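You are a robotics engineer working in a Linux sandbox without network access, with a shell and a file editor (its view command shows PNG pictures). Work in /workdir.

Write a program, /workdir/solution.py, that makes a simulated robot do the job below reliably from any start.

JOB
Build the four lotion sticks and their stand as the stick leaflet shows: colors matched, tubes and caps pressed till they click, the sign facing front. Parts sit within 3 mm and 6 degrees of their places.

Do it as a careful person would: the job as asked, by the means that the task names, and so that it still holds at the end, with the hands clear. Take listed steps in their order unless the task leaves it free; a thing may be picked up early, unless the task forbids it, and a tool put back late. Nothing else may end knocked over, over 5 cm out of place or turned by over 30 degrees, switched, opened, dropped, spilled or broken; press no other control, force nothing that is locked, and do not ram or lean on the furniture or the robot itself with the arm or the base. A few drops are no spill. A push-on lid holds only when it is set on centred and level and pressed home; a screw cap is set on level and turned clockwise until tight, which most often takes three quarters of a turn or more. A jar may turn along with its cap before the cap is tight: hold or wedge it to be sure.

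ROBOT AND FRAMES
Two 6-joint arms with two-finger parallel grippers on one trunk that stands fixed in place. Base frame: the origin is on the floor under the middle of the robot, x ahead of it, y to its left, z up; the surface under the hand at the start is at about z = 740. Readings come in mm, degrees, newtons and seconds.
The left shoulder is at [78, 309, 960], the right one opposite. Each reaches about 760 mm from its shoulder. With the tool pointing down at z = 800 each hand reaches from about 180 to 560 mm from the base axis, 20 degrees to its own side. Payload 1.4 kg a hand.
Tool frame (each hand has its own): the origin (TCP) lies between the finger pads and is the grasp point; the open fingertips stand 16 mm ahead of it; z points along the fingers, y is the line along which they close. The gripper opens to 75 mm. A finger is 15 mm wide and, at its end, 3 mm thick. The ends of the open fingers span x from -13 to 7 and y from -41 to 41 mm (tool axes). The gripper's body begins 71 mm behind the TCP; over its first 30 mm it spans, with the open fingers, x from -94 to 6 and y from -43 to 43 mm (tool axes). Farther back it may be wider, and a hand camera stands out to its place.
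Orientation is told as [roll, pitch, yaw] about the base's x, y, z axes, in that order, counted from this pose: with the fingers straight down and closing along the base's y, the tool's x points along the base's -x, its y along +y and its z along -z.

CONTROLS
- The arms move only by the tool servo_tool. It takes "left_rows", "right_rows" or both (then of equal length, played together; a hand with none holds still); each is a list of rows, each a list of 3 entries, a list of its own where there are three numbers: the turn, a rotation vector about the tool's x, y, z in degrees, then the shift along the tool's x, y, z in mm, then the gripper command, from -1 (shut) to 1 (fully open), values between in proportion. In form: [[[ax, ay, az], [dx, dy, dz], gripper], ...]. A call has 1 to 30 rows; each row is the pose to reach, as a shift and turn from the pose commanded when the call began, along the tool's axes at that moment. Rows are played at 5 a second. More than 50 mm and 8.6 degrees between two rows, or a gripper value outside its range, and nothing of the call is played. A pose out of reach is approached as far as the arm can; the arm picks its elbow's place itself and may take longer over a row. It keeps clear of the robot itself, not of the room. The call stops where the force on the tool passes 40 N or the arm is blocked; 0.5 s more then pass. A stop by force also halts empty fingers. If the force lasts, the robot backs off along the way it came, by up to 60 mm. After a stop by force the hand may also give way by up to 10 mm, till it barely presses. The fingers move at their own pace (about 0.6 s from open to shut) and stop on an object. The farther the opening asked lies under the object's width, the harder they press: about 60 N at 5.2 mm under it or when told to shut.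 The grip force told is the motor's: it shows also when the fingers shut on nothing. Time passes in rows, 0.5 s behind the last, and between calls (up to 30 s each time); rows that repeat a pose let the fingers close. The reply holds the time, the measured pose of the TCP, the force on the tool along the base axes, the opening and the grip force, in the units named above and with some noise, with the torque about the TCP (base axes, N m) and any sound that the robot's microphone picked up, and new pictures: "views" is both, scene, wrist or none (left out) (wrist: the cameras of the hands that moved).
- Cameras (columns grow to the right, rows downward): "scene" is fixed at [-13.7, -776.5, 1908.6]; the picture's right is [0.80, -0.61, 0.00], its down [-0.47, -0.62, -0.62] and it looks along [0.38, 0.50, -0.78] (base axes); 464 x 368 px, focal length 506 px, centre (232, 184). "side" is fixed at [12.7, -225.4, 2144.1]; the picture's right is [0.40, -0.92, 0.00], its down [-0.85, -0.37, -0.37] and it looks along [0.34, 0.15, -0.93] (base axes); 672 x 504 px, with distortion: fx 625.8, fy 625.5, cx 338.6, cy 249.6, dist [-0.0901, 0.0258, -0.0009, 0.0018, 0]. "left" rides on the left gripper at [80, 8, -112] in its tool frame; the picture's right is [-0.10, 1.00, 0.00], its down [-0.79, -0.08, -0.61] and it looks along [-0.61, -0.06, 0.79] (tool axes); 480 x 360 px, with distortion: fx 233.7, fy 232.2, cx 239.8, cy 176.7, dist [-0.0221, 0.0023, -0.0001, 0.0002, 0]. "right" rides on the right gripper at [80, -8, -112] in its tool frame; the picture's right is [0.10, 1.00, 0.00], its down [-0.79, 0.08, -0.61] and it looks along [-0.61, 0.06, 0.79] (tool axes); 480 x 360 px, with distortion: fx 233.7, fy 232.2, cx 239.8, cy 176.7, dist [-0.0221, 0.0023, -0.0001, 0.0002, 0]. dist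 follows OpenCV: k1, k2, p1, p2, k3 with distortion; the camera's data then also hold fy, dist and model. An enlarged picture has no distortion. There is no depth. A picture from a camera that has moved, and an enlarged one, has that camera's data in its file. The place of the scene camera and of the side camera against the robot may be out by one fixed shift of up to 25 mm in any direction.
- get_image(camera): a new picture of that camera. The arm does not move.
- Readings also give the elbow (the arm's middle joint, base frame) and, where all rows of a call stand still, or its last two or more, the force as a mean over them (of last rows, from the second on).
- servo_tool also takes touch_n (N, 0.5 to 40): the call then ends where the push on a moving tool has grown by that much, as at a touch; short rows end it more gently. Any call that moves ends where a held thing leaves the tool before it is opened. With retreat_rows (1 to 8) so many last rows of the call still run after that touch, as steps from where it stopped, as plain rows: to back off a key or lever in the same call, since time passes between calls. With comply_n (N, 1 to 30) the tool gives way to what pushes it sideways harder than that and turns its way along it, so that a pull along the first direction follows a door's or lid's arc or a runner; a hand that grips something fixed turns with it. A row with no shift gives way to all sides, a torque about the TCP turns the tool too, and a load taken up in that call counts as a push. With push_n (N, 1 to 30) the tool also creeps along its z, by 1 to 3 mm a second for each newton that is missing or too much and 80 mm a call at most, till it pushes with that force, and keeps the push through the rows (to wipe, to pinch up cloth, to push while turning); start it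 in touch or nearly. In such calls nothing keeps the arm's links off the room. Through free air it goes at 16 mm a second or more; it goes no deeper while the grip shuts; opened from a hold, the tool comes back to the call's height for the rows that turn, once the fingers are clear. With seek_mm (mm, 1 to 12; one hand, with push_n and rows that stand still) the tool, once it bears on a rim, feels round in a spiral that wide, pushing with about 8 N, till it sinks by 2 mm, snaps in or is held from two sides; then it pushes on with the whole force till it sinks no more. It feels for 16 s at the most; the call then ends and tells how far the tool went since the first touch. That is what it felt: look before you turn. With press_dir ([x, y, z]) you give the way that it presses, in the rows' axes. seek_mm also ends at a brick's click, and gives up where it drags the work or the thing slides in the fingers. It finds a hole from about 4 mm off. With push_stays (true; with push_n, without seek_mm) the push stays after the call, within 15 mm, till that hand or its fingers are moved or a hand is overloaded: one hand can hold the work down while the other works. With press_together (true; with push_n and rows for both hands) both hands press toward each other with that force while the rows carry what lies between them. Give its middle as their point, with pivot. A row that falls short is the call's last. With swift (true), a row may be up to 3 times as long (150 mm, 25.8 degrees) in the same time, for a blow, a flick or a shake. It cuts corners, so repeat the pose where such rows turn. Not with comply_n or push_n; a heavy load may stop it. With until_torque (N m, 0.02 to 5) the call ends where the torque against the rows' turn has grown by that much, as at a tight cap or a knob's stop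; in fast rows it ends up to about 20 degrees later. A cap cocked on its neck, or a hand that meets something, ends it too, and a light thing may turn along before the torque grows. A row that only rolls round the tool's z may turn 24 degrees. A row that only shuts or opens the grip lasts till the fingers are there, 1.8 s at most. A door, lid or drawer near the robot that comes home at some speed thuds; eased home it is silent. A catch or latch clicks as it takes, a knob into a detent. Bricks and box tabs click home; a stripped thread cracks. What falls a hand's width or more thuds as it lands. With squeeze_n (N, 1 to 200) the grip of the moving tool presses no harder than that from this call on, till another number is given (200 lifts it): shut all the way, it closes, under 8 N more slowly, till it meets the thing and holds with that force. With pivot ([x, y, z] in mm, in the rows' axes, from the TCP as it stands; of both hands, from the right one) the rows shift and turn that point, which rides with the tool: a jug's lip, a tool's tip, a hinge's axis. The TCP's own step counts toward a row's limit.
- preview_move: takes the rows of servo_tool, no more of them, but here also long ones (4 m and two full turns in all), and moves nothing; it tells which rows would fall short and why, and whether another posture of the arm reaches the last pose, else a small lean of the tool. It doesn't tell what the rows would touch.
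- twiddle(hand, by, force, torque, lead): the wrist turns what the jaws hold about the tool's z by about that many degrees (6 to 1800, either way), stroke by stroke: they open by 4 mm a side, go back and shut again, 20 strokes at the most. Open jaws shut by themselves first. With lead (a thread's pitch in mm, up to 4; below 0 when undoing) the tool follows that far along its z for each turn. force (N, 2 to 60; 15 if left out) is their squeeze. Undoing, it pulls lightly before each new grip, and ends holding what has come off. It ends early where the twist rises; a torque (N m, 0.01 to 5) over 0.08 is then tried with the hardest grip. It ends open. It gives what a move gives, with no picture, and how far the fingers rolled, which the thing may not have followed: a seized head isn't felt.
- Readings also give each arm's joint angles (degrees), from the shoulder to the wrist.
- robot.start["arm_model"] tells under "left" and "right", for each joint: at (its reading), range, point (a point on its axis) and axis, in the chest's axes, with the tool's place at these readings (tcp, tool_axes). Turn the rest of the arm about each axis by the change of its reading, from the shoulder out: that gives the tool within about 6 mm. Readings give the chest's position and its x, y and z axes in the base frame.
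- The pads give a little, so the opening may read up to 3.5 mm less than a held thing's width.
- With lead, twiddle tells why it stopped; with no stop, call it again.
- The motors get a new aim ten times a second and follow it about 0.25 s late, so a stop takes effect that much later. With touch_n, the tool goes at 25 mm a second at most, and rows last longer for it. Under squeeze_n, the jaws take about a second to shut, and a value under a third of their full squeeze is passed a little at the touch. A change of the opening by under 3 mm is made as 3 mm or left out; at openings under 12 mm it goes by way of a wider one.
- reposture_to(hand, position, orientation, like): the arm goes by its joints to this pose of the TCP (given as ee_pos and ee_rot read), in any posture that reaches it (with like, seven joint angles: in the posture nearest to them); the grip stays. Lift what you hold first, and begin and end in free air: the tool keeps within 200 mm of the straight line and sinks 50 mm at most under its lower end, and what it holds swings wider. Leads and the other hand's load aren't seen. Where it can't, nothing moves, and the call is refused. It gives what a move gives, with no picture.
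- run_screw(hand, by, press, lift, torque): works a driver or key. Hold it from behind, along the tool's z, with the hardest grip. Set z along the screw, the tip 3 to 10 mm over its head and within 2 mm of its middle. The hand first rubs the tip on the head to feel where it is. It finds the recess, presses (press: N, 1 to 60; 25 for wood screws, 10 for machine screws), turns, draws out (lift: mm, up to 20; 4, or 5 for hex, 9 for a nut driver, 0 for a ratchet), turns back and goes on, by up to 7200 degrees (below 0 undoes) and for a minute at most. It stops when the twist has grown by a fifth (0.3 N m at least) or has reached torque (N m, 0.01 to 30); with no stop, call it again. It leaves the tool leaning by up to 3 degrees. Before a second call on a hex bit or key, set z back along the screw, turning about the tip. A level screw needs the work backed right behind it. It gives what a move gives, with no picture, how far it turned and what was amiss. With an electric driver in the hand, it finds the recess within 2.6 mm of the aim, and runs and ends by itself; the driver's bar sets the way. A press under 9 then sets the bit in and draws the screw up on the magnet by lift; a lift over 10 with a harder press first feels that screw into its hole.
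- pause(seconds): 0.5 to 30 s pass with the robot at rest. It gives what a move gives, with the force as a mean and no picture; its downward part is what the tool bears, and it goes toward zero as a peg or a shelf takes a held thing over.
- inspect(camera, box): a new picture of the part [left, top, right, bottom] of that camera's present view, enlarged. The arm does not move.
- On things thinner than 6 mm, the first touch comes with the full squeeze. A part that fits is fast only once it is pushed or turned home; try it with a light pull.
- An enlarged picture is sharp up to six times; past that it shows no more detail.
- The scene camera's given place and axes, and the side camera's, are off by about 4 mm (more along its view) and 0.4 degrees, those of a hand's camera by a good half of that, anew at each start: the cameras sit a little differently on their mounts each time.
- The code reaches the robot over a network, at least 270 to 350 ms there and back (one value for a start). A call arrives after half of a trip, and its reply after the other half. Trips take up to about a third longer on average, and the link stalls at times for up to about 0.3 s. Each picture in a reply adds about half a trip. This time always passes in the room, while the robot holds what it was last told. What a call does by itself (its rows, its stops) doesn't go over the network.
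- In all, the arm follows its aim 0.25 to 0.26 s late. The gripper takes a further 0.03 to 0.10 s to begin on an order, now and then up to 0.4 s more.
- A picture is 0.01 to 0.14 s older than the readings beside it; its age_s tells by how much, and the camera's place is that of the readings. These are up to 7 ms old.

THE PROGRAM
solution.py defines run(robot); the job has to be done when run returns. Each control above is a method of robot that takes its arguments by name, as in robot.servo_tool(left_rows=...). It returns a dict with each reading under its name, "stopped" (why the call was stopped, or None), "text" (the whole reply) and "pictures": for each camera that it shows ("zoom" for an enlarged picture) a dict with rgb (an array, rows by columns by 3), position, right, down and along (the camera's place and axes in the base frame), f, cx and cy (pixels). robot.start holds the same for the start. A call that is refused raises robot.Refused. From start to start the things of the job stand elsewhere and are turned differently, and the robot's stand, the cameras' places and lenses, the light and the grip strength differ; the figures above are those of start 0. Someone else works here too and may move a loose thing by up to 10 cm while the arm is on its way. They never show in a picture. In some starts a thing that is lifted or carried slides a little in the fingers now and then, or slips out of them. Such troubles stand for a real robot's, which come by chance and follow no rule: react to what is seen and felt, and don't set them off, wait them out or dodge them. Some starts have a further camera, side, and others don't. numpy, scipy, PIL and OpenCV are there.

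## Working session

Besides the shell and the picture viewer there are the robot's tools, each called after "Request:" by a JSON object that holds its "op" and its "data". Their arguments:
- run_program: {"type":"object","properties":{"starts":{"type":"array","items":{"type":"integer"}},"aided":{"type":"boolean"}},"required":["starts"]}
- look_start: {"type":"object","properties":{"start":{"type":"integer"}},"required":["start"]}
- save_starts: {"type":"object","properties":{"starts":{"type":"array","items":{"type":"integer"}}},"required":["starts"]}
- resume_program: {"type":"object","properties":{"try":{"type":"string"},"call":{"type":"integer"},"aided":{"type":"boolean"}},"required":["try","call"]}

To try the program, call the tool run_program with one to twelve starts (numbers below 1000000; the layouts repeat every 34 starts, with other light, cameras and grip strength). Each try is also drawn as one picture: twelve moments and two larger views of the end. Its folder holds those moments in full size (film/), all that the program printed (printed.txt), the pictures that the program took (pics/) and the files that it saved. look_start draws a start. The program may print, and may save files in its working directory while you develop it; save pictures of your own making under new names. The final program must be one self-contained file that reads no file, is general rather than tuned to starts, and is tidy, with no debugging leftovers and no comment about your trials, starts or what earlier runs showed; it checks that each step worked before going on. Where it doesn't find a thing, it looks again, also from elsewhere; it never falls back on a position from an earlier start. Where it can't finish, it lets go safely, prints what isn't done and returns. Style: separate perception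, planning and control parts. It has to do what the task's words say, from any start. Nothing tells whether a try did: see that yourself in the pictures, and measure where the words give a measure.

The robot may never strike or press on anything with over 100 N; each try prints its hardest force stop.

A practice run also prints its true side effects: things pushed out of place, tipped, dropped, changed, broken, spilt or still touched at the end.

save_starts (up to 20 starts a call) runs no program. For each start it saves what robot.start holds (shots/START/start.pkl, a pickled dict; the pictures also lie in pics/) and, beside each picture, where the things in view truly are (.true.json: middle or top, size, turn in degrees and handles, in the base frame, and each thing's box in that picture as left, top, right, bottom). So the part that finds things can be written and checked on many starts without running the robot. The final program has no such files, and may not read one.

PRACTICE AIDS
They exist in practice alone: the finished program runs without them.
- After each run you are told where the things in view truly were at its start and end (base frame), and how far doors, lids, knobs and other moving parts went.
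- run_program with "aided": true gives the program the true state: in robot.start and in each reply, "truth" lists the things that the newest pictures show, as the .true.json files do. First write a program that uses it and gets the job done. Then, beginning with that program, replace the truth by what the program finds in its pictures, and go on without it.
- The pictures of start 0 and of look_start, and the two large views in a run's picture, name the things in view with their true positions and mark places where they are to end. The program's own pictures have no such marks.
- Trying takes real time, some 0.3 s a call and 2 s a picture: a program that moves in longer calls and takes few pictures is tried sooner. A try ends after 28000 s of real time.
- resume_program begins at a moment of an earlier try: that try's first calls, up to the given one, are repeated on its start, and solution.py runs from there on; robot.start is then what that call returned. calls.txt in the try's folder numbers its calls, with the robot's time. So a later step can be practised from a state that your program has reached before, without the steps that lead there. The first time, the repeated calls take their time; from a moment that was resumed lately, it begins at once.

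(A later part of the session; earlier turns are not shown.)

```bash
cd /workdir && cat src/40_planning.py src/42_handling.py
```

```text
# ======================================================================================
# Planning 1: ways through free air
# ======================================================================================


class Failed(Exception):
    """A step didn't work."""


def gap_between(first, second):
    """About the distance between two bodies, each a (shape, pose)."""
    relative = inverse(first[1]) @ second[1]
    apart = length(apply(relative, second[0].middle) - first[0].middle) - first[0].radius - second[0].radius
    if apart > 30:
        return apart
    gaps = [30.0]
    for shape, points in ((first[0], apply(relative, second[0].skin)),
                          (second[0], apply(inverse(relative), first[0].skin))):
        near = points[np.linalg.norm(points - shape.middle, axis=1) < shape.radius + 30]
        gaps += [shape.gap(near).min()] if len(near) else []
    return min(gaps)


# The table, the robot's base, and the leaflets at the back.
ROOM = (Shape().block((-200, -900, 0), (900, 900, TABLE_Z)),
        Shape().block((-200, -460, 700), (130, 460, 830)),
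        Shape().solid([(x, y, z) for x, z in ((700, TABLE_Z), (790, 1100), (900, TABLE_Z)) for y in (-900, 900)]))


def clearance(world, arm, tool, opening, ignore=(), loaded=False):
    """The least gap that a hand, if `loaded` with what it holds, would leave to anything."""
    own = [(hand_shape(round(opening)), tool), (CAMERA_ARM, tool)]
    points = apply(tool, np.vstack([shape.skin for shape, _ in own]))
    own += [(arm.held.shape, tool @ arm.held.place)] if loaded and arm.held else []
    others = [(thing.shape, thing.pose) for thing in world.known() if thing not in ignore and thing is not arm.held]
    others += [world.other(arm).hand, (CAMERA_ARM, world.other(arm).pose)]
    return min([gap_between(a, b) for a in own for b in others] + [shape.gap(points).min() for shape in ROOM])


def straight(arm, goal, angles):
    """Joint angles along a straight line of the tool, or None where it leaves the arm's reach."""
    start = arm.pose_at(angles)
    step = difference(goal, start)
    count = int(max(length(step[:3]) / 20, length(step[3:]) / 6)) + 1
    path = []
    for k in range(1, count + 1):
        angles = arm.angles_for(nudge(start, step * k / count), angles)
        if angles is None:
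            return None
        path.append(angles)
    return path


def swing(start, end):
    return list(np.linspace(start, end, int(abs(end - start).max() / 4) + 2)[1:])


def raised(arm, angles, height):
    """Joint angles that lift the tool to a height, drawing it in where the arm can't reach otherwise."""
    tool = arm.pose_at(angles)
    if tool[2, 3] >= height:
        return []
    inward = unit((arm.chain.foot - tool[:3, 3]) * (1, 1, 0))
    for back in (0, 20, 40, 70, 110):
        path = straight(arm, shift(Z * (height - tool[2, 3]) + back * inward) @ tool, angles)
        if path and arm.chain.slack(path[-1]) > 1:
            return path
    return None


def route(world, arm, goal, opening):
    """Joint angles that take the hand to a pose through free air."""
    end = arm.angles_for(goal)
    if end is None:
        raise Failed(f"the {arm.name} hand can't reach {np.round(goal[:3, 3])}")
    ends = [(tool[:3, 3], clearance(world, arm, tool, opening, loaded=True)) for tool in (arm.pose, goal)]

    def free(angles):
        tool = arm.pose_at(angles)
        wanted = min([18] + [gap - 2 + 0.15 * length((tool[:3, 3] - place)[:2]) for place, gap in ends])
        return clearance(world, arm, tool, opening, loaded=True) > wanted

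    for height in (0, 850, 880, 920, 960, 1000, 1040, 1080):
        up, down = raised(arm, arm.angles, height), raised(arm, end, height)
        if up is not None and down is not None and (up or down or not height):
            down = down[::-1] + [end]
            path = up + swing(([arm.angles] + up)[-1], down[0]) + down[1:]
            if all(map(free, path)):
                return path
    raise Failed(f"no free way for the {arm.name} hand to {np.round(goal[:3, 3])}")


def reaches(arm, *poses, slack=4.0):
    angles = None
    for pose in poses:
        angles = arm.angles_for(pose, angles)
        if angles is None or arm.chain.slack(angles) < slack:
            return False
    return True


def awkwardness(arm, tools):
    """How far tool poses are from the one that presses best: tilted 15 degrees away from the arm's foot."""
    outward = unit((tools[..., :3, 3] - arm.chain.foot) * (1, 1, 0))
    easy = outward * np.sin(np.radians(15)) - Z * np.cos(np.radians(15))
    tilt = np.arccos(np.clip((tools[..., :3, 2] * easy).sum(-1), -1, 1))
    roll = np.arccos(np.clip((tools[..., :3, 1] * cross(Z, outward)).sum(-1), -1, 1))
    return np.degrees(tilt + 0.15 * roll) + 0.05 * np.linalg.norm(tools[..., :3, 3] - arm.chain.foot, axis=-1)


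def vantages(world, arm, point, distance):
    """Poses, easiest first, from which a hand's camera sees a point past its own fingers."""
    sight = unit(np.array([-0.3, 0.0, 1.0]))
    heading = bearing(point - arm.chain.foot)
    tools = np.array([tool_pose(point, heading + by, tilt) @ shift(-sight * distance - arm.mount[:3, 3])
                      for by in range(-75, 76, 15) for tilt in (0, 10, 20, 30, 40)])
    return (tool for tool in tools[np.argsort(awkwardness(arm, tools))]
            if reaches(arm, tool) and clearance(world, arm, tool, WIDEST) > 25)


# ======================================================================================
# Planning 2: how to take a part, and where it goes
# ======================================================================================

WIDEST = 75.0
BACK_OFF = 45.0

# Where the pads take a part, how wide it is there and how hard they squeeze; how far above its seat
# it must come in, where it meets the seat's mouth, and the push that sets it home.
Handling = namedtuple("Handling", "height width squeeze clear mouth push snaps")
HANDLING = {
    "dial": Handling(37, 5.4, 20, 6, 6, 4, False),
    "tube": Handling(30, 30.4, 40, 39, 7, 28, True),
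    "refill": Handling(55, 23.2, 6, 45, 45, 3, False),
    "cap": Handling(20, 32, 40, 23, 10, 28, True),
    "post": Handling(122, 16, 40, SOCKET_DEPTH, SOCKET_DEPTH, 5, False),
    "sign": Handling(50, 4, 40, 55, 55, 4, False),
}
SEAT_HEIGHTS = {"dial": 0.0, "tube": 16.0, "refill": 23.0, "cap": 58.0}
SLOT_FLOOR = 95.0

Transfer = namedtuple("Transfer", "arm pick hold seat")


def stick_seat(part):
    """Where a part of a stick belongs, in the stand's axes."""
    return shift(*WELLS[part.colour], STAND_TOP - WELL_DEPTH + SEAT_HEIGHTS[part.kind])


def post_seat(socket):
    """The post's slot faces the other socket."""
    return standing(*socket, STAND_TOP - SOCKET_DEPTH, 0 if socket[0] < 0 else 180)


SIGN_SEAT = shift(0, SOCKETS[0][1], STAND_TOP - SOCKET_DEPTH + SLOT_FLOOR)


def turned(seat, step, cost=0.0):
    """A seat in all its turns about the vertical as (cost, pose); `cost` is per degree."""
    return [(cost * abs(yaw), seat @ turn(Z * yaw)) for yaw in range(step - 180, 181, step)]


def holds(part):
    """The ways to hold a part, as poses of the tool in its axes."""
    step = {"post": 90, "sign": 180}.get(part.kind, 15)
    tilts = (-10, 0, 10, 20) if part.kind == "sign" else (8, 15, 22, 30, 38, 45)
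    return np.array([tool_pose(Z * HANDLING[part.kind].height, heading, tilt) @ shift(-PAD)
                     for heading in range(0, 360, step) for tilt in tilts])


def picks(part):
    """(cost, pose) of a part as the closing fingers may take it: the thin sign can be leant over."""
    if part.kind != "sign":
        return [(0, np.eye(4))]
    height = Z * HANDLING["sign"].height
    return [(1.5 * abs(by), shift(height) @ turn(X * by) @ shift(-height)) for by in range(-25, 26, 5)]


def can_take(world, arm, part, tool):
    return (reaches(arm, tool, tool @ shift(0, 0, -BACK_OFF), shift(Z * 25) @ tool)
            and all(clearance(world, arm, tool @ shift(0, 0, -back), HANDLING[part.kind].width + 22, [part]) > 2
                    for back in (0, 20)))


def can_set(world, arm, part, tool):
    return (reaches(arm, tool, tool @ shift(0, 0, -BACK_OFF), shift(Z * (HANDLING[part.kind].clear + 18)) @ tool)
            and clearance(world, arm, tool, HANDLING[part.kind].width + 10, [part]) > 0)


def plan_transfer(world, part, seats):
    """The easiest way to bring a part to one of the seats, given as (cost, pose in the stand's axes)."""
    options, ends = [], np.array([world.stand.pose @ seat for _, seat in seats])
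    for arm in world.arms:
        if arm.held is part:
            starts = [(0, None, inverse(part.place))]
        elif part.carrier in world.arms:
            continue
        else:
            starts = [(cost + awkwardness(arm, part.pose @ pick @ hold), pick, hold)
                      for cost, pick in picks(part) for hold in holds(part)]
        for first, pick, hold in starts:
            options += [(first + cost + last, Transfer(arm, pick, hold, seat))
                        for (cost, seat), last in zip(seats, awkwardness(arm, ends @ hold))]
    verdicts = {}

    def passes(test, arm, tool):
        key = (test, arm, tuple(np.round(tool, 2).ravel()))
        if key not in verdicts:
            verdicts[key] = test(world, arm, part, tool)
        return verdicts[key]

    for _, plan in sorted(options, key=lambda option: option[0]):
        if ((plan.pick is None or passes(can_take, plan.arm, part.pose @ plan.pick @ plan.hold))
                and passes(can_set, plan.arm, world.stand.pose @ plan.seat @ plan.hold)):
            return plan
    raise Failed(f"no hand can bring the {part.name} to its place")


# ======================================================================================
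# Planning 3: sliding the stand to where both hands reach it
# ======================================================================================

WORK_PLACE = standing(295, -15, TABLE_Z, -90)
PINCH_OPENING = 52.0


def at_work_place(stand):
    miss = difference(WORK_PLACE, stand.pose)
    return length(miss[:2]) < 18 and abs(miss[5]) < 6


def stand_path(world):
    """Poses along which the stand slides to the work place, as far from other things as it can."""
    stand, step = world.stand, np.array([15.0, 15.0, 10.0])
    corner = np.array([*WORK_PLACE[:2, 3], yaw_of(WORK_PLACE)]) - step * (5, 20, 0)
    size = np.array([32, 38, 36])
    cells = np.indices(size).reshape(3, -1).T
    others = [thing.skin[:, :2] for thing in world.known() if stand not in (thing, thing.carrier)]
    others = cKDTree(np.vstack(others + [[(x, y) for x in (140, 710) for y in range(-600, 600, 5)]]))
    rim = np.unique(stand.shape.skin[:, :2].round(-1), axis=0)
    plane = np.stack(np.meshgrid(np.arange(0, 900, 4), np.arange(-600, 500, 4), indexing="ij"), -1)
    room = others.query(plane)[0]
    gaps = np.zeros(size)
    for k in range(size[2]):
        points = (corner + step * cells[k::size[2]])[:, None, :2] + rim @ turn(Z * (corner[2] + k * step[2]))[:2, :2].T
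        index = np.round((points - plane[0, 0]) / 4).astype(int)
        gaps[:, :, k] = room[index[..., 0], index[..., 1]].min(1).reshape(size[:2])
    price = 1 + (25 / (gaps.ravel() + 2)) ** 4
    links = []
    for move in itertools.product((-1, 0, 1), repeat=3):
        to = cells + move
        inside = np.flatnonzero(((to >= 0) & (to < size))[:, :2].all(1))
        to = np.ravel_multi_index(to[inside].T, size, mode="wrap")
        links.append((length(move) * (price[inside] + price[to]), inside, to))
    weights, rows, columns = map(np.concatenate, zip(*links))

    def cell(pose):
        index = np.round((np.array([*pose[:2, 3], yaw_of(pose)]) - corner) / step).astype(int)
        return np.ravel_multi_index(index, size, mode=("clip", "clip", "wrap"))

    onward = dijkstra(coo_matrix((weights, (rows, columns))), indices=cell(WORK_PLACE), return_predecessors=True)[1]
    nodes = [cell(stand.pose)]
    while onward[nodes[-1]] >= 0:
        nodes.append(onward[nodes[-1]])
    path = np.vstack([[*stand.pose[:2, 3], yaw_of(stand.pose)], corner + step * cells[nodes[1:] or nodes]])
    path[:, 2] = np.unwrap(path[:, 2], period=360)
    path[1:-1] = (path[:-2] + path[1:-1] + path[2:]) / 3
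    return [standing(x, y, stand.pose[2, 3], yaw) for x, y, yaw in path]


def stand_pinches():
    """Poses of the tool, in the stand's axes, that pinch the wood beside the wells with the fingertips."""
    wells = np.array(list(WELLS.values()))
    sites = [(spot, (90, -90)) for spot in (wells[1:] + wells[:-1]) / 2]
    sites += [((x, -41.4), (0, 180)) for x, _ in wells]
    return [tool_pose((*spot, STAND_TOP - WELL_DEPTH + 1.5 + 0.07 * tilt), heading, tilt) @ shift(0, 0, -16)
            for spot, headings in sites for heading in headings for tilt in (0, 12, 24)]


def plan_drag(world):
    """The hand and pinch that take the stand farthest on its way, and the stand's poses that far."""
    stand, path, options = world.stand, stand_path(world), []
    for arm, pinch in itertools.product(world.arms, stand_pinches()):
        if reaches(arm, path[0] @ pinch, path[0] @ pinch @ shift(0, 0, -BACK_OFF)):
            angles, count = None, 0
            for pose in path:
                angles = arm.angles_for(pose @ pinch, angles)
                if angles is None or arm.chain.slack(angles) < 4:
                    break
                count += 1
            strain = awkwardness(arm, np.array(path[:count]) @ pinch).mean() + 0.1 * length(pinch[:2, 3])
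            options.append((strain / 10 - count - 5 * (count == len(path)), count, arm, pinch))
    riders = [thing for thing in world.known() if stand in (thing, thing.carrier)]
    for _, count, arm, pinch in sorted(options, key=lambda option: option[0]):
        if (count > 1 and clearance(world, arm, path[0] @ pinch, PINCH_OPENING, [stand]) > 3
                and all(clearance(world, arm, pose @ pinch, PINCH_OPENING, riders) > 8 for pose in path[:count:2])):
            return arm, pinch, path[1:count]
    raise Failed("no hand can move the stand")
```

```bash
cd /workdir && cat src/50_control.py src/55_looking.py src/60_building.py
```

```text
# ======================================================================================
# Control 1: moving the arms
# ======================================================================================

ROW_MM, ROW_DEGREES = 42.0, 7.5
SWERVE = np.array([0.45, 0, 0, 0, 0.6, 0.8])


class Driver:
    """Moves the arms and takes pictures."""

    def __init__(self, robot):
        self.robot = robot
        pictures = {name: robot.get_image(camera=name)["pictures"][name] for name in ("left", "right")}
        self.world = World(robot.start, pictures)
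        self.asked = {arm.name: WIDEST for arm in self.world.arms}
        self.sounds = []

    def call(self, name, **arguments):
        reply = getattr(self.robot, name)(**arguments)
        for arm in self.world.arms:
            if f"{arm.name}_ee_pos" in reply:
                arm.read(reply)
        self.sounds += [line for line in reply["text"].splitlines() if line.startswith("heard")]
        return reply

    def play(self, arm, readings, **options):
        """Sends poses, as the arm would read them, as rows."""
        back, grip = inverse(arm.reading), 2 * self.asked[arm.name] / WIDEST - 1
        rows = [[turn_of(back @ pose).tolist(), (back @ pose)[:3, 3].tolist(), grip] for pose in readings]
        return self.call("servo_tool", **{f"{arm.name}_rows": rows}, **options)

    def follow(self, arm, path, pace=ROW_MM, rest=0, **options):
        """Moves through joint angles at `pace` mm a row; False if the move was stopped."""
        knots = np.array([arm.angles] + list(path))
        poses = [arm.chain.forward(angles)[0] for angles in knots]
        steps = [difference(b, a) for a, b in zip(poses, poses[1:])]
        cost = np.cumsum([0] + [max(length(s[:3]) / pace, length(s[3:]) / ROW_DEGREES, 1e-6) for s in steps])
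        marks = np.linspace(0, cost[-1], int(cost[-1]) + 2)[1:]
        rows = [arm.chain.forward(angles)[0] for angles in np.transpose([np.interp(marks, cost, k) for k in knots.T])]
        rows += rows[-1:] * rest
        while rows:
            first, rows = rows[:29], rows[29:]
            if self.play(arm, first, **options)["stopped"]:
                return False
        return True

    def travel(self, arm, goal, opening=None):
        """Goes to a pose through free air."""
        if opening is not None:
            self.asked[arm.name] = opening
        path = route(self.world, arm, goal, max(arm.opening, self.asked[arm.name]))
        if not self.follow(arm, path, 32 if arm.held else ROW_MM, rest=1):
            raise Failed(f"the {arm.name} hand was stopped on its way")

    def park(self, arm):
        goal = tool_pose((290, 350 * arm.side, 1000), 0, 5)
        if length(difference(goal, arm.pose)) > 40:
            self.travel(arm, goal)

    def line(self, arm, *goals, pace=15.0, **options):
        """Goes straight through poses; False if the move was stopped."""
        path = [arm.angles]
        for goal in goals:
            leg = straight(arm, goal, path[-1])
            if leg is None:
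                raise Failed(f"the {arm.name} hand can't reach {np.round(goal[:3, 3])}")
            path += leg
        return self.follow(arm, path[1:], pace, **options)

    def settle(self, arm, goal, within, at=PAD):
        """Corrects what friction and sag have left of the way to a pose, as it shows at a point of the tool."""
        for _ in range(4):
            miss = apply(goal, at) - apply(arm.pose, at)
            if length(miss[:2]) < within and abs(miss[2]) < 1.2 and length(difference(goal, arm.pose)[3:]) < 1.0:
                break
            self.line(arm, goal)

    def land(self, arm, goal, height=8.0):
        """Comes down on a pose slowly, each joint always from the same side, so that friction acts alike."""
        end = arm.angles_for(goal, arm.angles)
        top = arm.angles_for(shift(Z * height) @ goal, arm.angles)
        if end is None or top is None:
            raise Failed(f"the {arm.name} hand can't reach {np.round(goal[:3, 3])}")
        rows = [arm.chain.forward(end + (top - end) * down + SWERVE * aside)[0]
                for down, aside in zip((1, 1, 0.83, 0.66, 0.5, 0.33, 0.16, 0), (0.5, 1, 0.75, 0.5, 0.25, 0, 0, 0))]
        return not self.play(arm, rows)["stopped"]

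    def grip(self, arm, opening, **options):
        self.asked[arm.name] = opening
        self.play(arm, [arm.reading] * 2, **options)

    def push(self, arm, force, rows, **options):
        """Creeps straight down till the tool pushes with a force."""
        return self.play(arm, [arm.reading] * rows, push_n=force, press_dir=(-arm.pose[2, :3]).tolist(), **options)

    def relax(self, arm):
        """Takes the strain out of the soft arm, so that it won't spring when it lets go."""
        self.play(arm, [arm.reading] * 4, comply_n=1)

    def picture(self, arm, points=None, margin=8.0):
        """A picture of a hand's camera, enlarged so that it just holds the points."""
        if points is None:
            return View(self.call("get_image", camera=arm.name)["pictures"][arm.name], arm.gain)
        seen = apply(inverse(arm.camera), points)
        pixels, size = arm.lens.pixels(seen), arm.lens.size
        extra = margin * arm.lens.focal[0] / max(seen[:, 2].min(), 50)
        low, high = np.clip(pixels.min(0) - extra, 0, size), np.clip(pixels.max(0) + extra, 0, size)
        half = size / 2 * np.clip(((high - low) / size).max(), 1 / 6, 1)
        middle = np.clip((low + high) / 2, half, size - half)
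        box = [int(round(value)) for value in (*(middle - half), *(middle + half))]
        return View(self.call("inspect", camera=arm.name, box=box)["pictures"]["zoom"], arm.gain)


# ======================================================================================
# Control 2: looking for things
# ======================================================================================


def on_table(point, margin):
    return 150 - margin < point[0] < 700 + margin and -680 - margin < point[1] < 560 + margin


def white_balance(arm, view):
    """The gains that give the mat in front of the robot its usual colour."""
    spots = [(x, y, TABLE_Z) for x in range(190, 380, 8) for y in range(-500, 460, 8)]
    spots = apply(inverse(arm.camera), spots)
    eye = arm.mount[:3, 3]
    free = view.shows(view.pixels(spots)) & ~arm.hand[0].hides(apply(arm.mount, spots), eye, 3)
    return np.divide(MATERIALS["mat"][0], np.median(view.sample(view.pixels(spots[free])[None])[0], axis=0) + 1)


def upright_rests(thing):
    yaws = {"stand": range(0, 360, 6), "tray": range(-120, -59, 4), "sign": range(0, 360, 6), "post": range(0, 90, 15)}
    return [standing(0, 0, TABLE_Z if thing.kind in ("stand", "tray") else TRAY_Z, yaw)
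            for yaw in yaws.get(thing.kind, [0])]


class Scout:
    """Finds and measures things with the hands' cameras."""

    def __init__(self, driver):
        self.driver, self.world = driver, driver.world

    def look(self, arm, things, points=None, margin=10.0):
        """Measures things anew in one enlarged picture of them, or of the points; False if one isn't there."""
        view = self.driver.picture(arm, np.vstack([t.skin for t in things]) if points is None else points, margin)
        seen = []
        for thing in things:
            if thing not in seen:
                seen += self.world.measure(arm, view, thing)
            if thing not in seen and (thing.carrier in self.world.arms or not thing.carrier):
                thing.loosen(SLID if thing.carrier else SHIFTED)
                seen += self.world.measure(arm, view, thing)
        return all(thing in seen for thing in things)

    def guesses(self, arm, view, thing, allowed=on_table):
        others = [other for other in self.world.known() if other is not thing and other.kind != "tray"]
        found = search(view, arm.camera, thing.shape, thing.material, upright_rests(thing), allowed,
                       self.world.in_the_way(arm.camera, [thing]),
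                       [other.skin for other in others if other.material == thing.material])
        return [(score, pose) for score, pose in found if thing.kind == "tray"
                or all(gap_between((thing.shape, pose), (other.shape, other.pose)) > -4 for other in others)]

    def best_match(self, arm, view, thing, poses, spread):
        """Puts a thing at the pose that fits a picture best, and returns that match."""
        matches = []
        for pose in poses:
            thing.put(pose, spread)
            matches.append((pose, self.world.match(arm, view, [thing])))
        thing.place, match = max(matches, key=lambda pair: pair[1].fit.support[0] * min(pair[1].fit.seen[0], 0.6))
        return match

    def find(self, arm, view, thing, allowed=on_table):
        """Looks for a thing in a picture and checks the best guesses in enlarged ones."""
        world, tried = self.world, []
        for score, pose in self.guesses(arm, view, thing, allowed):
            near = apply(pose, thing.shape.middle)
            if score < 0.2 or len(tried) == 3:
                break
            if any(length(near - other) < 20 for other in tried):
                continue
            tried.append(near)
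            close = self.driver.picture(arm, apply(pose, thing.shape.skin), 20)
            guesses = self.guesses(arm, close, thing, lambda point, margin: length((point - near)[:2]) < 30 + margin)
            match = self.best_match(arm, close, thing, [pose] + [guess for _, guess in guesses[:4]], SPOTTED)
            if match.fit.support[0] > 0.6 and match.fit.seen[0] > 0.6:
                if thing.kind == "tray":
                    pose = nudge(thing.pose, match.fit.values[6:])
                    pose = arm.camera @ inverse(nudge(arm.camera, match.fit.values[:6])) @ pose
                    thing.place = standing(*pose[:2, 3], TABLE_Z, yaw_of(pose))
                else:
                    world.accept(match)
                if thing.kind == "post":
                    self.find_slot(arm, thing)
                return True
            thing.lose()
        return False

    def find_slot(self, arm, post):
        """Turns a post's model so that its slot is where a picture of its top shows it."""
        top = post.skin[post.shape.skin[:, 2] > 120]
        view = self.driver.picture(arm, top, 4)
        self.world.accept(self.best_match(arm, view, post, [pose for _, pose in turned(post.pose, 90)], SHIFTED))

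    def survey(self):
        """Finds everything from a few high places."""
        world, driver = self.world, self.driver
        for arm, tray in zip(world.arms, world.trays):
            driver.travel(arm, tool_pose((300, 300 * arm.side, 1000), 0), WIDEST)
            arm.gain = white_balance(arm, driver.picture(arm))
            kinds = ("dial", "tube", "post") if arm.side > 0 else ("cap", "refill", "sign")
            wanted = [world.stand, tray] + [part for kind in kinds for part in world.parts[kind]]
            middle = 320 * arm.side - 50
            for place, heading, tilt in (((370, 90 * arm.side - 50, 1020), -15 * arm.side, 14),
                                         ((350, middle, 1030), 0, 10), ((420, middle, 1060), 0, 30),
                                         ((420, middle + 70, 1060), 0, 30), ((420, middle - 70, 1060), 0, 30)):
                driver.travel(arm, tool_pose(place, heading, tilt))
                view = driver.picture(arm)
                if world.stand.place is not None:
                    world.measure(arm, view, world.stand)
                for thing in wanted:
                    if thing.place is None and (thing is world.stand or place[1] * arm.side > 150):
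                        self.find(arm, view, thing, lambda p, m: on_table(p, m) and (
                            thing.kind != "tray" or p[1] * arm.side > 0))
                if all(thing.place is not None for thing in wanted):
                    break
            driver.park(arm)
        for tube in world.parts["tube"]:
            if tube.place is not None and world.trays[0].place is not None:
                tube.place = standing(*tube.place[:3, 3], yaw_of(world.trays[0].pose))


# ======================================================================================
# Control 3: the job
# ======================================================================================


class Builder:
    def __init__(self, driver):
        self.driver, self.world, self.scout = driver, driver.world, Scout(driver)

    def approach(self, arm, thing, hold, opening):
        """Brings the open fingers to a pose in a thing's axes."""
        driver = self.driver
        driver.park(self.world.other(arm))
        driver.travel(arm, thing.pose @ hold @ shift(0, 0, -BACK_OFF), opening)
        for back in (BACK_OFF, 22):
            if back < BACK_OFF:
                driver.line(arm, thing.pose @ hold @ shift(0, 0, -back), rest=1)
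            if not self.scout.look(arm, [thing]):
                raise Failed(f"the {thing.name} isn't where it was")
        driver.line(arm, thing.pose @ hold @ shift(0, 0, -6))
        driver.line(arm, thing.pose @ hold)
        driver.settle(arm, thing.pose @ hold, 0.8)

    def drag_stand(self):
        driver, stand = self.driver, self.world.stand
        arm, pinch, path = plan_drag(self.world)
        self.approach(arm, stand, pinch, PINCH_OPENING)
        driver.grip(arm, 0, squeeze_n=200)
        pinch = inverse(stand.pose) @ arm.pose
        for k in range(0, len(path), 4):
            driver.line(arm, *(shift(Z * 1.0) @ pose @ pinch for pose in path[k:k + 4]), pace=12)
        driver.settle(arm, shift(Z * 1.0) @ path[-1] @ pinch, 4)
        driver.relax(arm)
        pose = arm.pose @ inverse(pinch)
        stand.put(standing(*pose[:2, 3], path[0][2, 3], yaw_of(pose)), np.add(SHIFTED, (3, 3, 0.5, 0.1, 0.1, 3)))
        driver.grip(arm, PINCH_OPENING - 8)
        driver.line(arm, shift(Z * 60) @ arm.pose, rest=1)
        if not self.scout.look(arm, [stand]):
            raise Failed("the stand isn't where it was slid to")

    def take(self, part, plan):
        driver, arm, handling = self.driver, plan.arm, HANDLING[part.kind]
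        self.approach(arm, part, plan.pick @ plan.hold, handling.width + 22)
        grasp = inverse(arm.pose) @ part.pose @ plan.pick
        driver.grip(arm, 0, squeeze_n=handling.squeeze)
        if not -4 < arm.opening - handling.width < 2:
            raise Failed(f"the fingers missed the {part.name}")
        part.put(arm.pose @ between_pads(grasp, plan.hold), GRIPPED, arm)
        arm.held = part
        driver.line(arm, shift(Z * 25) @ arm.pose, pace=10, rest=1)
        if not self.scout.look(arm, [part]):
            raise Failed(f"the {part.name} isn't in the fingers")

    def release(self, arm, spread, carrier=None):
        driver, part = self.driver, arm.held
        driver.relax(arm)
        part.put(part.pose, spread, carrier)
        arm.held = None
        driver.grip(arm, HANDLING[part.kind].width + 10, squeeze_n=200)
        driver.line(arm, arm.pose @ shift(0, 0, -BACK_OFF), rest=1)


def between_pads(grasp, hold):
    """A part's pose in the tool's axes once the closing pads have centred and squared it."""
    planned = inverse(hold)
    pad = apply(hold, PAD)
    moved = (apply(grasp, pad) - PAD) * (1, 0, 1)
    return shift(moved) @ nudge(planned, np.r_[0, 0, 0, 0, difference(grasp, planned)[4], 0], PAD)
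```

```bash
cd /workdir && cat dev/hooks.py dev/x.py dev/e7.py dev/e8.py tools/mk.sh tools/simworld.py tools/lib.py; ls runs
```

```text
# ---------------------------------------------------------------- development hooks
import pickle,time,os,sys,traceback
np.set_printoptions(precision=1,suppress=True,linewidth=220)
class Dev:
    n=0;calls=0;log=open('dev.txt','w');t=0;driver=None;last=None;truth={};keep=True;reply=None
def T(x): return x[:3,3]
def say(*a,loud=False):
    line=f'[{Dev.calls} {Dev.t:.0f}s] '+' '.join(str(x) for x in a)
    Dev.log.write(line+'\n');Dev.log.flush()
    if loud: print(line)
def short(n): return ''.join(w[0] for w in n.split()[:-1])+n.split()[-1][:3].title()
def draw_layers(layers,hidden):
    v=layers[0].view;im=np.ascontiguousarray((255*(np.clip(v.rgb,0,255)/255)**.8).astype(np.uint8)[...,::-1])
    for l in layers:
        c=visible_contour(*l,[(o.shape,o.pose) for o in layers if o is not l]+list(hidden))[0]
        if not len(c.points): continue
        px,n,sh=trace(v,c,l.pose);o,w=edge_candidates(v,c,px,n,2);s=np.minimum(1,(w*np.exp(-.5*o**2)).max(1)/.3)
        for p,k in zip(px,s): cv2.circle(im,tuple((p*16).astype(int)),14,(0,int(255*k),int(255*(1-k))) if k<.99 else (255,255,0),-1,cv2.LINE_AA,4)
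    return im
_align=align_shapes
def align_shapes(layers_of,covariance,hidden_by):
    fit=_align(layers_of,covariance,hidden_by);Dev.n+=1
    L=layers_of(fit.values);names={id(t.shape):t.name for t in Dev.driver.world.things}
    nm=[names.get(id(l.shape),'?') for l in L]
    im=draw_layers(L,hidden_by);cv2.putText(im,f'{Dev.n} {nm[0]} {fit.support[0]:.2f}',(4,352),0,.55,(0,255,255),1,cv2.LINE_AA)
    os.makedirs('fit',exist_ok=True);cv2.imwrite(f'fit/{Dev.n:04d}.jpg',im)
    say(f'  fit{Dev.n}',' '.join(f'{short(n)}:{s:.2f}' for n,s in zip(nm[:4],fit.support)),f'({len(nm)}) seen {fit.seen[0]:.2f}',fit.values[:6],fit.values[6:12])
    if Dev.last is not None and Dev.keep:
        pickle.dump(dict(pic=Dev.last,gain=Dev.gain,names=nm,poses=[l.pose for l in L],up=L[0].up,support=fit.support,seen=fit.seen,
             hidden=[(names.get(id(s),None),p) for s,p in hidden_by],openings=[a.opening for a in Dev.driver.world.arms]),open(f'fit/{Dev.n:04d}.pkl','wb'))
    return fit
_call=Driver.call
def call(self,name,**k):
    Dev.driver=self;q0={a.name:a.angles for a in self.world.arms};r0={a.name:a.reading for a in self.world.arms}
    r=_call(self,name,**k);Dev.calls+=1;Dev.t=r.get('t',Dev.t);Dev.reply=r
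    if name in('inspect','get_image'):
        Dev.last=list(r['pictures'].values())[0];Dev.gain=[a.gain for a in self.world.arms if a.name==k['camera']][0]
    else:
        known=('t:','left_','right_','chest','left joints','right joints')
        extra=[l[:150] for l in r['text'].split('\n') if l and not l.startswith(known)]
        for a in self.world.arms:
            if a.name+'_rows' in k or k.get('hand')==a.name:
                rows=k.get(a.name+'_rows',[[[0,0,0],[0,0,0],0]])
                goal=r0[a.name]@shift(rows[-1][1])@turn(rows[-1][0]);q=a.chain.refine(goal,a.angles)
                if q is not None: open('moves.txt','a').write(' '.join([str(Dev.calls),a.name[0],str(len(rows)),str(int(len(k)>1)),str(int(a.held is not None))]+[f'{x:.3f}' for x in (*q0[a.name],*q,*a.angles)])+'\n')
                say(f'  {a.name[0].upper()} n={len(rows)}',T(goal)-T(r0[a.name]),*[f'{x}={y}' for x,y in k.items() if 'rows' not in x and x!='press_dir'],'err',T(a.reading)-T(goal),'at',T(a.pose),'F',np.array(r[a.name+'_ft_force']),'w',a.opening,r[a.name+'_finger_force'],(r['stopped'] or '')[:90],*extra)
    return r
Driver.call=call
_init=Driver.__init__
def init(self,robot): Dev.driver=None;_init(self,robot);Dev.calls=2;Dev.driver=self
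Driver.__init__=init
def show(world):
    for t in world.known(): say('   ',t.name,t.pose[:3,3],f'yaw {bearing(t.pose[:3,0]):.1f} lean {lean(t.pose):.1f}')
    for a in world.arms: say('   ',a.name,a.errors)
def rel(w,th): P=inverse(w.stand.pose)@th.pose;return f'{th.name} on stand {T(P)} lean {lean(P):.1f} yaw {bearing(P[:3,0]):.1f}'
def state_of(o): return {k:(('ref',v.name) if isinstance(v,(Thing,Arm)) else v) for k,v in o.__dict__.items() if k not in('belief','shape','chain','lens')}
def save(d,name):
    w=d.world
    pickle.dump(dict(calls=Dev.calls,cov=w.belief.covariance,things=[state_of(t) for t in w.things+w.arms],asked=d.asked,start=Dev.start,pics=Dev.pics),open(f'{name}.state','wb'))
    say('SAVED',name,'after call',Dev.calls)
def begin(robot,state=None):
    if state is None:
        Dev.start={k:v for k,v in robot.start.items() if k!='pictures'};Dev.pics={k:robot.start['pictures'][k] for k in('left','right')};return Driver(robot)
    s=pickle.load(open(state,'rb'));Dev.start,Dev.pics=s['start'],s['pics']
    d=Driver.__new__(Driver);d.robot=robot;d.world=w=World(s['start'],s['pics']);d.asked=s['asked'];d.sounds=[]
    by={t.name:t for t in w.things+w.arms};w.belief.covariance=s['cov']
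    for t,v in zip(w.things+w.arms,s['things']): t.__dict__.update({k:(by[x[1]] if isinstance(x,tuple) and x and x[0]=='ref' else x) for k,x in v.items()})
    Dev.driver=d;Dev.calls=s['calls'];return d
def base_of(w,part):
    k={'tube':'dial','refill':'tube','cap':'tube'}.get(part.kind)
    return [p for p in w.parts[k] if p.colour==part.colour] if k else w.parts['post'] if part.kind=='sign' else []
def seat_of(w,part,plan):
    base=base_of(w,part);seat=plan.seat
    if part.kind=='sign':
        a,b=sorted((apply(p.place,(0,0,150)) for p in base),key=lambda p:p[0])
        seat=standing(*((a+b)/2)[:2],seat[2,3],bearing(b-a))
    elif base:
        h=seat[2,3]+HANDLING[part.kind].mouth-base[0].place[2,3]
        seat=shift((apply(base[0].place,Z*h)-seat[:3,3])*(1,1,0))@seat
    return w.stand.pose@seat
def miss(w,part,plan):
    D=inverse(seat_of(w,part,plan))@part.pose;S=part.slopes()-w.stand.slopes()*0
    return f'miss {T(part.pose)-T(seat_of(w,part,plan))} turn {difference(part.pose,seat_of(w,part,plan))[3:]} grasp {T(part.place)}'
def hover(b,part,plan):
    d,w,arm,H=b.driver,b.world,plan.arm,HANDLING[part.kind]
    goal=lambda h:shift(Z*h)@seat_of(w,part,plan)@inverse(part.place)
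    d.travel(arm,goal(H.clear+18));part.loosen(CARRIED)
    say('stand',b.scout.look(arm,[w.stand]))
    for h in sorted({H.clear+18,H.clear+6,H.mouth+6},reverse=True):
        if h<H.clear+18: d.line(arm,goal(h),rest=1)
        pts=np.vstack([part.skin,apply(seat_of(w,part,plan),part.shape.skin)]+[t.skin for t in base_of(w,part)])
        say('look',b.scout.look(arm,[part]+(base_of(w,part) or [w.stand]),pts,10),miss(w,part,plan))
    d.line(arm,goal(H.mouth+3.5));d.line(arm,goal(H.mouth+2))
    d.settle(arm,goal(H.mouth+2),.3,T(part.place));say('hover',miss(w,part,plan))
    return pts
def press(b,part,plan,pts):
    d,w,arm,H=b.driver,b.world,plan.arm,HANDLING[part.kind]
    d.sounds.clear()
    d.push(arm,3,int(H.mouth/3)+5);say('down',miss(w,part,plan))
    for f in ((10,16,22,28) if H.snaps else ()):
        if d.sounds: break
        d.push(arm,f,5);say('push',f,miss(w,part,plan))
    part.loosen(CARRIED);[t.loosen(TOUCHED) for t in base_of(w,part)+[w.stand]]
    say('look',b.scout.look(arm,[part]+(base_of(w,part) or [w.stand]),pts,10),miss(w,part,plan))
def finish(b,part,plan):
    w=b.world
    b.release(plan.arm,SEATED,w.stand);part.built=True
    say('after',b.scout.look(plan.arm,[part],margin=25),rel(w,part))
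def seats_of(part):
    return [(0,stick_seat(part))] if part.kind=='tube' else turned(stick_seat(part),15)
def build(b,part,seats=None):
    w=b.world;plan=plan_transfer(w,part,seats or seats_of(part))
    say('=====',part.name,plan.arm.name,'tilt',round(180-lean(plan.hold)),'headings',round(bearing(-(part.pose@plan.hold)[:3,0])),round(bearing(-(w.stand.pose@plan.seat@plan.hold)[:3,0])))
    b.take(part,plan);say('held',T(part.place),turn_of(plan.hold@part.place))
    pts=hover(b,part,plan);save(b.driver,part.name.replace(' ','_')+'_hover')
    press(b,part,plan,pts);finish(b,part,plan);save(b.driver,part.name.replace(' ','_'))
exec(open('/workdir/dev/x.py').read())
def run(robot):
    d=begin(robot);w=d.world;b=Builder(d)
    try:
        b.scout.survey();show(w);save(d,'survey')
        for _ in range(4):
            if at_work_place(w.stand): break
            b.drag_stand();say('STAND',T(w.stand.pose),yaw_of(w.stand.pose))
        save(d,'stand')
        for kind in('dial','tube','refill','cap'):
            for p in w.parts[kind]: build(b,p)
    except Exception as e:
        say(traceback.format_exc()[-700:],loud=True)
exec(open('/workdir/dev/x.py').read())
def run(robot):
    d=begin(robot,'/workdir/runs/009_start6/purple_refill_hover.state');w=d.world;a=w.arms[1];part=a.held;tube=w.parts['tube'][0];b=Builder(d)
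    Dev.keep=False;H=HANDLING['refill']
    seat=stick_seat(part)@turn(Z*yaw_of(inverse(w.stand.pose)@part.pose));plan=Transfer(a,None,None,seat)
    d.line(a,shift(Z*8)@a.pose,rest=2)
    def look():
        part.loosen(CARRIED);tube.loosen((.3,.3,.1,.5,.5,0));ok=b.scout.look(a,[part,tube],margin=12)
        return ok,T(part.pose)-T(seat_of(w,part,plan))-Z*H.mouth
    look()
    for off in((0,0),(0,0),(0,0),(0,0),(.5,0),(0,.5),(-.5,0),(0,-.5),(1,0),(0,1),(-1,0),(0,-1),(1.5,0),(0,1.5),(-1.5,0),(0,-1.5),(2,0),(0,-2)):
        goal=lambda h:shift(*off,H.mouth+h)@seat_of(w,part,plan)@inverse(part.place)
        for k in range(2): d.land(a,goal(2.5));ok,m=look()
        p0=T(a.pose);d.line(a,shift(-Z*(m[2]+3.5))@a.pose,pace=1.4);moved=T(a.pose)-p0;F=Dev.reply['right_ft_force'];ok2,m2=look()
        print(off,m,'moved',moved,F[2],'->',m2,ok,ok2,'lean',round(lean(tube.place),1),T(part.place))
        d.line(a,shift(Z*10)@a.pose,pace=3);look()
#!/bin/sh
cd /workdir; cat src/[0-9]*.py dev/hooks.py dev/$1.py > solution.py; python3 -m py_compile solution.py
import sys;sys.path.insert(0,'tools')
from lib import *
import numpy as np
g=load('42');globals().update(g);np.set_printoptions(precision=0,suppress=True,linewidth=200)
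s=pickle.load(open('/workdir/shots/0/start.pkl','rb'))
import lib
def world(k):
    w=World(s,s['pictures']);t=lib.truth(g,k)
    for th in w.things:
        n={'first post':'post 0','second post':'post 1'}.get(th.name,th.name)
        if n in t: th.place=t[n]
    for tray,ks,a in zip(w.trays,(('dial','tube'),('cap','refill')),(-80,-80)):
        c=np.mean([p.place[:3,3] for p in w.parts[ks[0]]],0);y=yaw_of(w.parts[ks[0]][0].place)
        tray.place=standing(*c[:2],740,y)@shift(0,80,0)
    for a in w.arms:
        a.angles=a.angles_for(tool_pose((290,350*a.side,1000),0,5));a.pose=a.pose_at(a.angles)
    return w
if __name__=='__main__':
  for k in range(20):
    w=world(k);out=[k,w.stand.pose[:2,3],round(yaw_of(w.stand.pose))];t0=time.time()
    try:
      for i in range(5):
        if at_work_place(w.stand): break
        a,p,path=plan_drag(w)
        gap=min(gap_between((w.stand.shape,q),(t.shape,t.pose)) for q in path for t in w.trays)
        out+=['|',a.name[0],p[:2,3],round(180-lean(p)),len(path),'gap',round(gap)];w.stand.place=path[-1]
    except Failed as e: out.append(e)
    print(*out,f'{time.time()-t0:.1f}s')
import glob,pickle,sys,time,json
def load(upto='99'):
    g={}
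    for f in sorted(glob.glob('/workdir/src/[0-9]*.py')):
        if f.split('/')[-1][:2]<=upto: exec(compile(open(f).read(),f,'exec'),g)
    return g
def draw(g,layers,hidden=(),scale=2,reach=2):
    import cv2,numpy as np
    v=layers[0].view
    im=cv2.resize(np.clip(v.rgb,0,255).astype(np.uint8)[...,::-1],None,fx=scale,fy=scale,interpolation=cv2.INTER_CUBIC).copy()
    for l in layers:
        if l.view is not v: continue
        c=g['visible_contour'](*l,[(o.shape,o.pose) for o in layers if o is not l and o.view is v]+list(hidden))[0]
        if not len(c.points): continue
        px,n,sh=g['trace'](v,c,l.pose)
        o,w=g['edge_candidates'](v,c,px,n,reach)
        s=np.minimum(1,(w*np.exp(-.5*o**2)).max(1)/.3)
        for p,k in zip(px,s):
            cv2.circle(im,tuple((((p+.5)*scale-.5)*16).astype(int)),14,(0,int(255*k),int(255*(1-k))) if k<.99 else (255,255,0),-1,cv2.LINE_AA,4)
    return im
def tile(ims,cols,out):
    import cv2,numpy as np
    h=max(i.shape[0] for i in ims);w=max(i.shape[1] for i in ims)
    W=np.zeros((h*((len(ims)+cols-1)//cols),w*cols,3),np.uint8)
    for k,i in enumerate(ims): W[k//cols*h:k//cols*h+i.shape[0],k%cols*w:k%cols*w+i.shape[1]]=i
    cv2.imwrite(out,W)
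def calib(g,make,params,obs,sig,iters=5,reach=(8,5,3,2,2)):
    """obs: list of [view, pose(cam<-model), up, hidden]; fits dims + a free pose per obs"""
    import numpy as np
    from scipy.spatial import cKDTree
    names=list(sig);p0=dict(params);params=dict(params);n=len(names)
    for it in range(iters):
        H=np.zeros((n+6*len(obs),)*2);b=np.zeros(len(H));rs=[]
        for j,o in enumerate(obs):
            v,T,up,hid,arg=o
            S=make(*arg,**params)
            r=g['fit_shapes'](lambda x:[g['Layer'](v,S,g['nudge'](T,x),up)],[10,10,10,5,5,5],hid,reach=reach[it]);o[1]=T=g['nudge'](T,r.values)
            c=g['visible_contour'](v,S,T,up,hid)[0];px,nn,sh=g['trace'](v,c,T)
            off,w=g['edge_candidates'](v,c,px,nn,reach[it]);wd=reach[it]/2.5
            pull=w*np.exp(-.5*(off/wd)**2);t=(pull*off).sum(1)/(pull.sum(1)+1e-9);W=pull.sum(1)/(pull.sum(1)+.15)*sh
            J=np.zeros((len(px),len(H)))
            for k,name in enumerate(names):
                q=dict(params);q[name]+=.004
                c2=make(*arg,**q).contour(g['inverse'](T)[:3,3],T[:3,:3].T@up)
                key=lambda c:np.hstack([c.points,c.across*3,c.inner[:,None]])
                d,i=cKDTree(key(c2)).query(key(c))
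                J[:,k]=np.where(d<.03,((v.pixels(g['apply'](T,c2.points[i]))-px)*nn).sum(1)/.004,0)
            for k in range(6):
                J[:,n+6*j+k]=((v.pixels(g['apply'](g['nudge'](T,np.eye(6)[k]*.01),c.points))-px)*nn).sum(1)/.01
            H+=J.T@(J*W[:,None]);b+=J.T@(W*t);rs.append((r.support[0],np.sqrt((W*t*t).sum()/W.sum())))
        s=np.array([sig[k] for k in names]);H[np.arange(n),np.arange(n)]+=1/s**2;b[:n]-=np.array([params[k]-p0[k] for k in names])/s**2
        H[np.arange(n,len(H)),np.arange(n,len(H))]+=.01
        x=np.linalg.solve(H,b);C=np.sqrt(np.diag(np.linalg.inv(H)))
        for k,name in enumerate(names):params[name]+=x[k]
        for j,o in enumerate(obs):o[1]=g['nudge'](o[1],x[n+6*j:n+6*j+6])
    print({k:f'{params[k]:.2f}±{C[i]:.2f}' for i,k in enumerate(names)},np.round(np.mean(rs,0),2))
    return params
def toolpose(g,st,h):
    T=g['shift'](st[h+'_ee_pos']);T[:3,:3]=g['Rotation'].from_euler('xyz',st[h+'_ee_rot'],degrees=True).as_matrix()@g['DOWN'][:3,:3];return T
def truth(g,k):
    import numpy as np
    seen={}
    for f in glob.glob(f'/workdir/shots/{k%34}/pics/*.true.json'):
        for t in json.load(open(f))['things']: seen[(t['name'],tuple(t['centre']))]=t
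    o={}
    for (n,c),t in sorted(seen.items(),key=lambda a:-a[0][1][1]):
        n=n.replace('twist ','').replace('balm ','').replace('counter ','').replace('wooden ','').replace('slotted ','')
        if n=='post': n='post 1' if 'post 0' in o else 'post 0'
        o[n]=g['standing'](c[0],c[1],t['foot_top_z'][0],t['yaw'])
    def mix(a,b,w): T=o[a].copy();T[:3,3]=o[a][:3,3]*(1-w)+o[b][:3,3]*w;return T
    o['blue tube']=mix('green tube','purple tube',.5);o['orange tube']=mix('green tube','purple tube',1.5)
    o['orange cap']=mix('purple cap','green cap',.5);o['blue cap']=mix('purple cap','green cap',1.5)
    return o
002_start4
003_start4
004_start38
004_start4
005_start4
006_start1
006_start2
006_start5
006_start6
007_start6
008_start6
009_start1
009_start18
009_start6
010_start6
011_start6
012_start6
```

```bash
cd /workdir && ls runs/009_start6 runs/009_start6/film runs/009_start1 | head -80; for s in 6 1 18; do grep -B28 "SAVED survey" runs/009_start$s/dev.txt | grep -E "post|sign|stand|tray" | cut -c1-150; done
```

```text
runs/009_start1:
calls.txt
dev.txt
film
film.png
fit
moves.txt
pics
printed.txt
purple_dial.state
purple_dial_hover.state
solution.py
stand.state
survey.state

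runs/009_start6:
blue_cap.state
blue_cap_hover.state
blue_dial.state
blue_dial_hover.state
blue_refill.state
blue_refill_hover.state
blue_tube.state
blue_tube_hover.state
calls.txt
dev.txt
film
film.png
fit
green_cap.state
green_cap_hover.state
green_dial.state
green_dial_hover.state
green_refill.state
green_refill_hover.state
green_tube.state
green_tube_hover.state
moves.txt
orange_cap.state
orange_cap_hover.state
orange_dial.state
orange_dial_hover.state
orange_refill.state
orange_refill_hover.state
orange_tube.state
orange_tube_hover.state
pics
printed.txt
purple_cap.state
purple_cap_hover.state
purple_dial.state
purple_dial_hover.state
purple_refill.state
purple_refill_hover.state
purple_tube.state
purple_tube_hover.state
solution.py
stand.state
survey.state

runs/009_start6/film:
00_0s.png
01_34s.png
02_72s.png
03_98s.png
04_142s.png
05_199s.png
06_280s.png
07_388s.png
08_540s.png
09_631s.png
10_742s.png
11_860s.png
[46 72s]     stand [480.9 -73.1 740.1] yaw -85.6 lean 0.2
[46 72s]     left tray [569.7 248.6 740. ] yaw -85.5 lean 0.0
[46 72s]     right tray [ 555.1 -422.5  740. ] yaw -82.5 lean 0.0
[46 72s]     first post [655.2 208.  745. ] yaw -87.1 lean 0.0
[46 72s]     second post [646.2 308.  745. ] yaw -84.0 lean 0.1
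[46 72s]     sign [ 636.1 -414.5  745. ] yaw -82.5 lean 0.2
[43 59s]     stand [ 534.4 -129.4  740.1] yaw -172.4 lean 0.1
[43 59s]     left tray [532.4 176.6 740. ] yaw -94.8 lean 0.0
[43 59s]     right tray [ 571.2 -399.2  740. ] yaw -97.8 lean 0.0
[43 59s]     first post [617.1 218.8 745.1] yaw -96.8 lean 0.0
[43 59s]     second post [608.5 118.4 745. ] yaw -99.1 lean 0.1
[43 59s]     sign [ 654.6 -412.6  745. ] yaw -97.7 lean 0.3
[43 58s]     stand [519.   -9.7 740.1] yaw 98.1 lean 0.1
[43 58s]     left tray [558.1 355.2 740. ] yaw -99.6 lean 0.0
[43 58s]     right tray [ 477.8 -317.7  740. ] yaw -90.1 lean 0.0
[43 58s]     first post [630.8 290.1 745. ] yaw -98.2 lean 0.0
[43 58s]     second post [649.  389.3 745. ] yaw -97.0 lean 0.1
[43 58s]     sign [ 593.7 -321.3  745. ] yaw -89.8 lean 0.1
```

```bash
cd /workdir && sed -n '/SAVED survey/,$p' runs/009_start18/dev.txt | cut -c1-210 | head -50
```

```text
[43 58s] SAVED survey after call 43
[44 62s]   R n=13 [ 217.5  342.6 -170.5] err [-0.3 -2.3  1.4] at [505.8 -13.6 824.2] F [-5.  -2.9 -1.2] w 52.1 0.0 
[45 62s]   fit80 Sta:0.87 fPos:0.74 sPos:0.44 (3) seen 0.94 [ 2.4  1.1 -2.3  0.2 -0.3  0.3] [-0.5 -0.1  0.4  0.1  0.  -0.1]
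[45 62s]   fit81 Sta:0.87 fPos:0.74 (2) seen 0.94 [ 2.3  1.  -2.3  0.2 -0.3  0.3] [-0.6 -0.1  0.4  0.1  0.  -0. ]
[46 64s]   R n=3 [  6.8   2.  -20.8] err [-0.   0.4 -0.7] at [515.2  -9.7 801.4] F [-2.5 -0.6  1. ] w 52.1 0.1 
[47 64s]   fit82 Sta:0.86 fPos:0.72 (2) seen 0.88 [ 0.2  0.5 -0.2  0.  -0.1  0.1] [-0.5 -0.1  0.3  0.1  0.   0. ]
[48 66s]   R n=2 [  6.2  -0.2 -13.8] err [1.4 1.5 1.3] at [522.9  -7.9 788.8] F [-6.2 -3.8  0.4] w 52.1 0.0 
[49 68s]   R n=1 [ 1.1 -1.  -6.7] err [ 0.4 -1.3 -0.5] at [524.3 -10.2 781.6] F [-4.4 -2.8  2.1] w 52.1 0.0 
[50 68s]   R n=1 [-0.4  1.3  0.5] err [-0.1 -0.9 -1.9] at [523.8  -9.8 780.1] F [3.4 3.6 0.3] w 52.1 0.1 
[51 70s]   R n=1 [0.1 0.9 1.9] err [-0.4  0.  -1.2] at [523.5  -8.9 780.8] F [-0.8 -2.  -0.5] w 52.1 0.1 
[52 71s]   R n=2 [0. 0. 0.] squeeze_n=200 err [1.  1.4 1.2] at [524.5  -7.5 782. ] F [ 0.  -0.8  0.6] w 25.8 59.9 
[53 73s]   R n=6 [-48.1  27.6   1. ] err [30.5 -0.3  3.6] at [507.9  20.  786.2] F [0.9 0.6 0. ] w 0.0 46.2 stopped in row 5 (right hand): the held thing left the tool; the commanded pose is now the stopped in 
[54 76s]   R n=8 [-95.6   0.3  -4.6] err [-1.2 -1.  -1. ] at [412.3  20.  782.1] F [ 2.8  1.8 -0.4] w 0.0 46.4 
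[55 78s]   R n=6 [-62.6  -1.5  -0.5] err [-0.4 -1.2  0.3] at [349.5  17.6 783.3] F [ 2.8  3.6 -2. ] w 0.0 46.1 
[56 79s]   R n=4 [-45.9  -7.   -1.5] err [0.3 1.4 0.2] at [303.9  12.2 783.1] F [-2.3 -2.5  0.5] w 0.0 46.4 
[57 81s]   R n=4 [0. 0. 0.] comply_n=1 err [-1.2  0.1 -0.4] at [302.8  12.3 782.7] F [ 2.8  2.6 -0.5] w 0.0 45.7 
[58 82s]   R n=2 [0. 0. 0.] err [-0.2 -0.4  0.2] at [302.6  11.9 783. ] F [ 2.6  2.  -0.4] w 44.0 0.0 
[59 84s]   R n=5 [-0.1 -0.1 59.4] err [ 0.7 -0.6 -1. ] at [303.3  11.3 841.9] F [ 0.9  0.2 -2. ] w 44.0 0.0 
[60 84s]   fit83 Sta:0.01 (1) seen 0.91 [ 7.2  3.5 -0.8  0.4 -0.3  0.2] [-15.2  -8.2   0.2  -0.    0.   -4.6]
[60 84s]   fit84 Sta:0.02 (1) seen 0.95 [10.6  4.  -1.2  0.6 -0.5  0.3] [-29.1 -12.7   0.4  -0.    0.   -8.9]
[60 84s] Traceback (most recent call last):
  File "solution.py", line 1628, in run
    b.drag_stand();say('STAND',T(w.stand.pose),yaw_of(w.stand.pose))
    ~~~~~~~~~~~~^^
  File "solution.py", line 1521, in drag_stand
    raise Failed("the stand isn't where it was slid to")
<run_path>.Failed: the stand isn't where it was slid to
```

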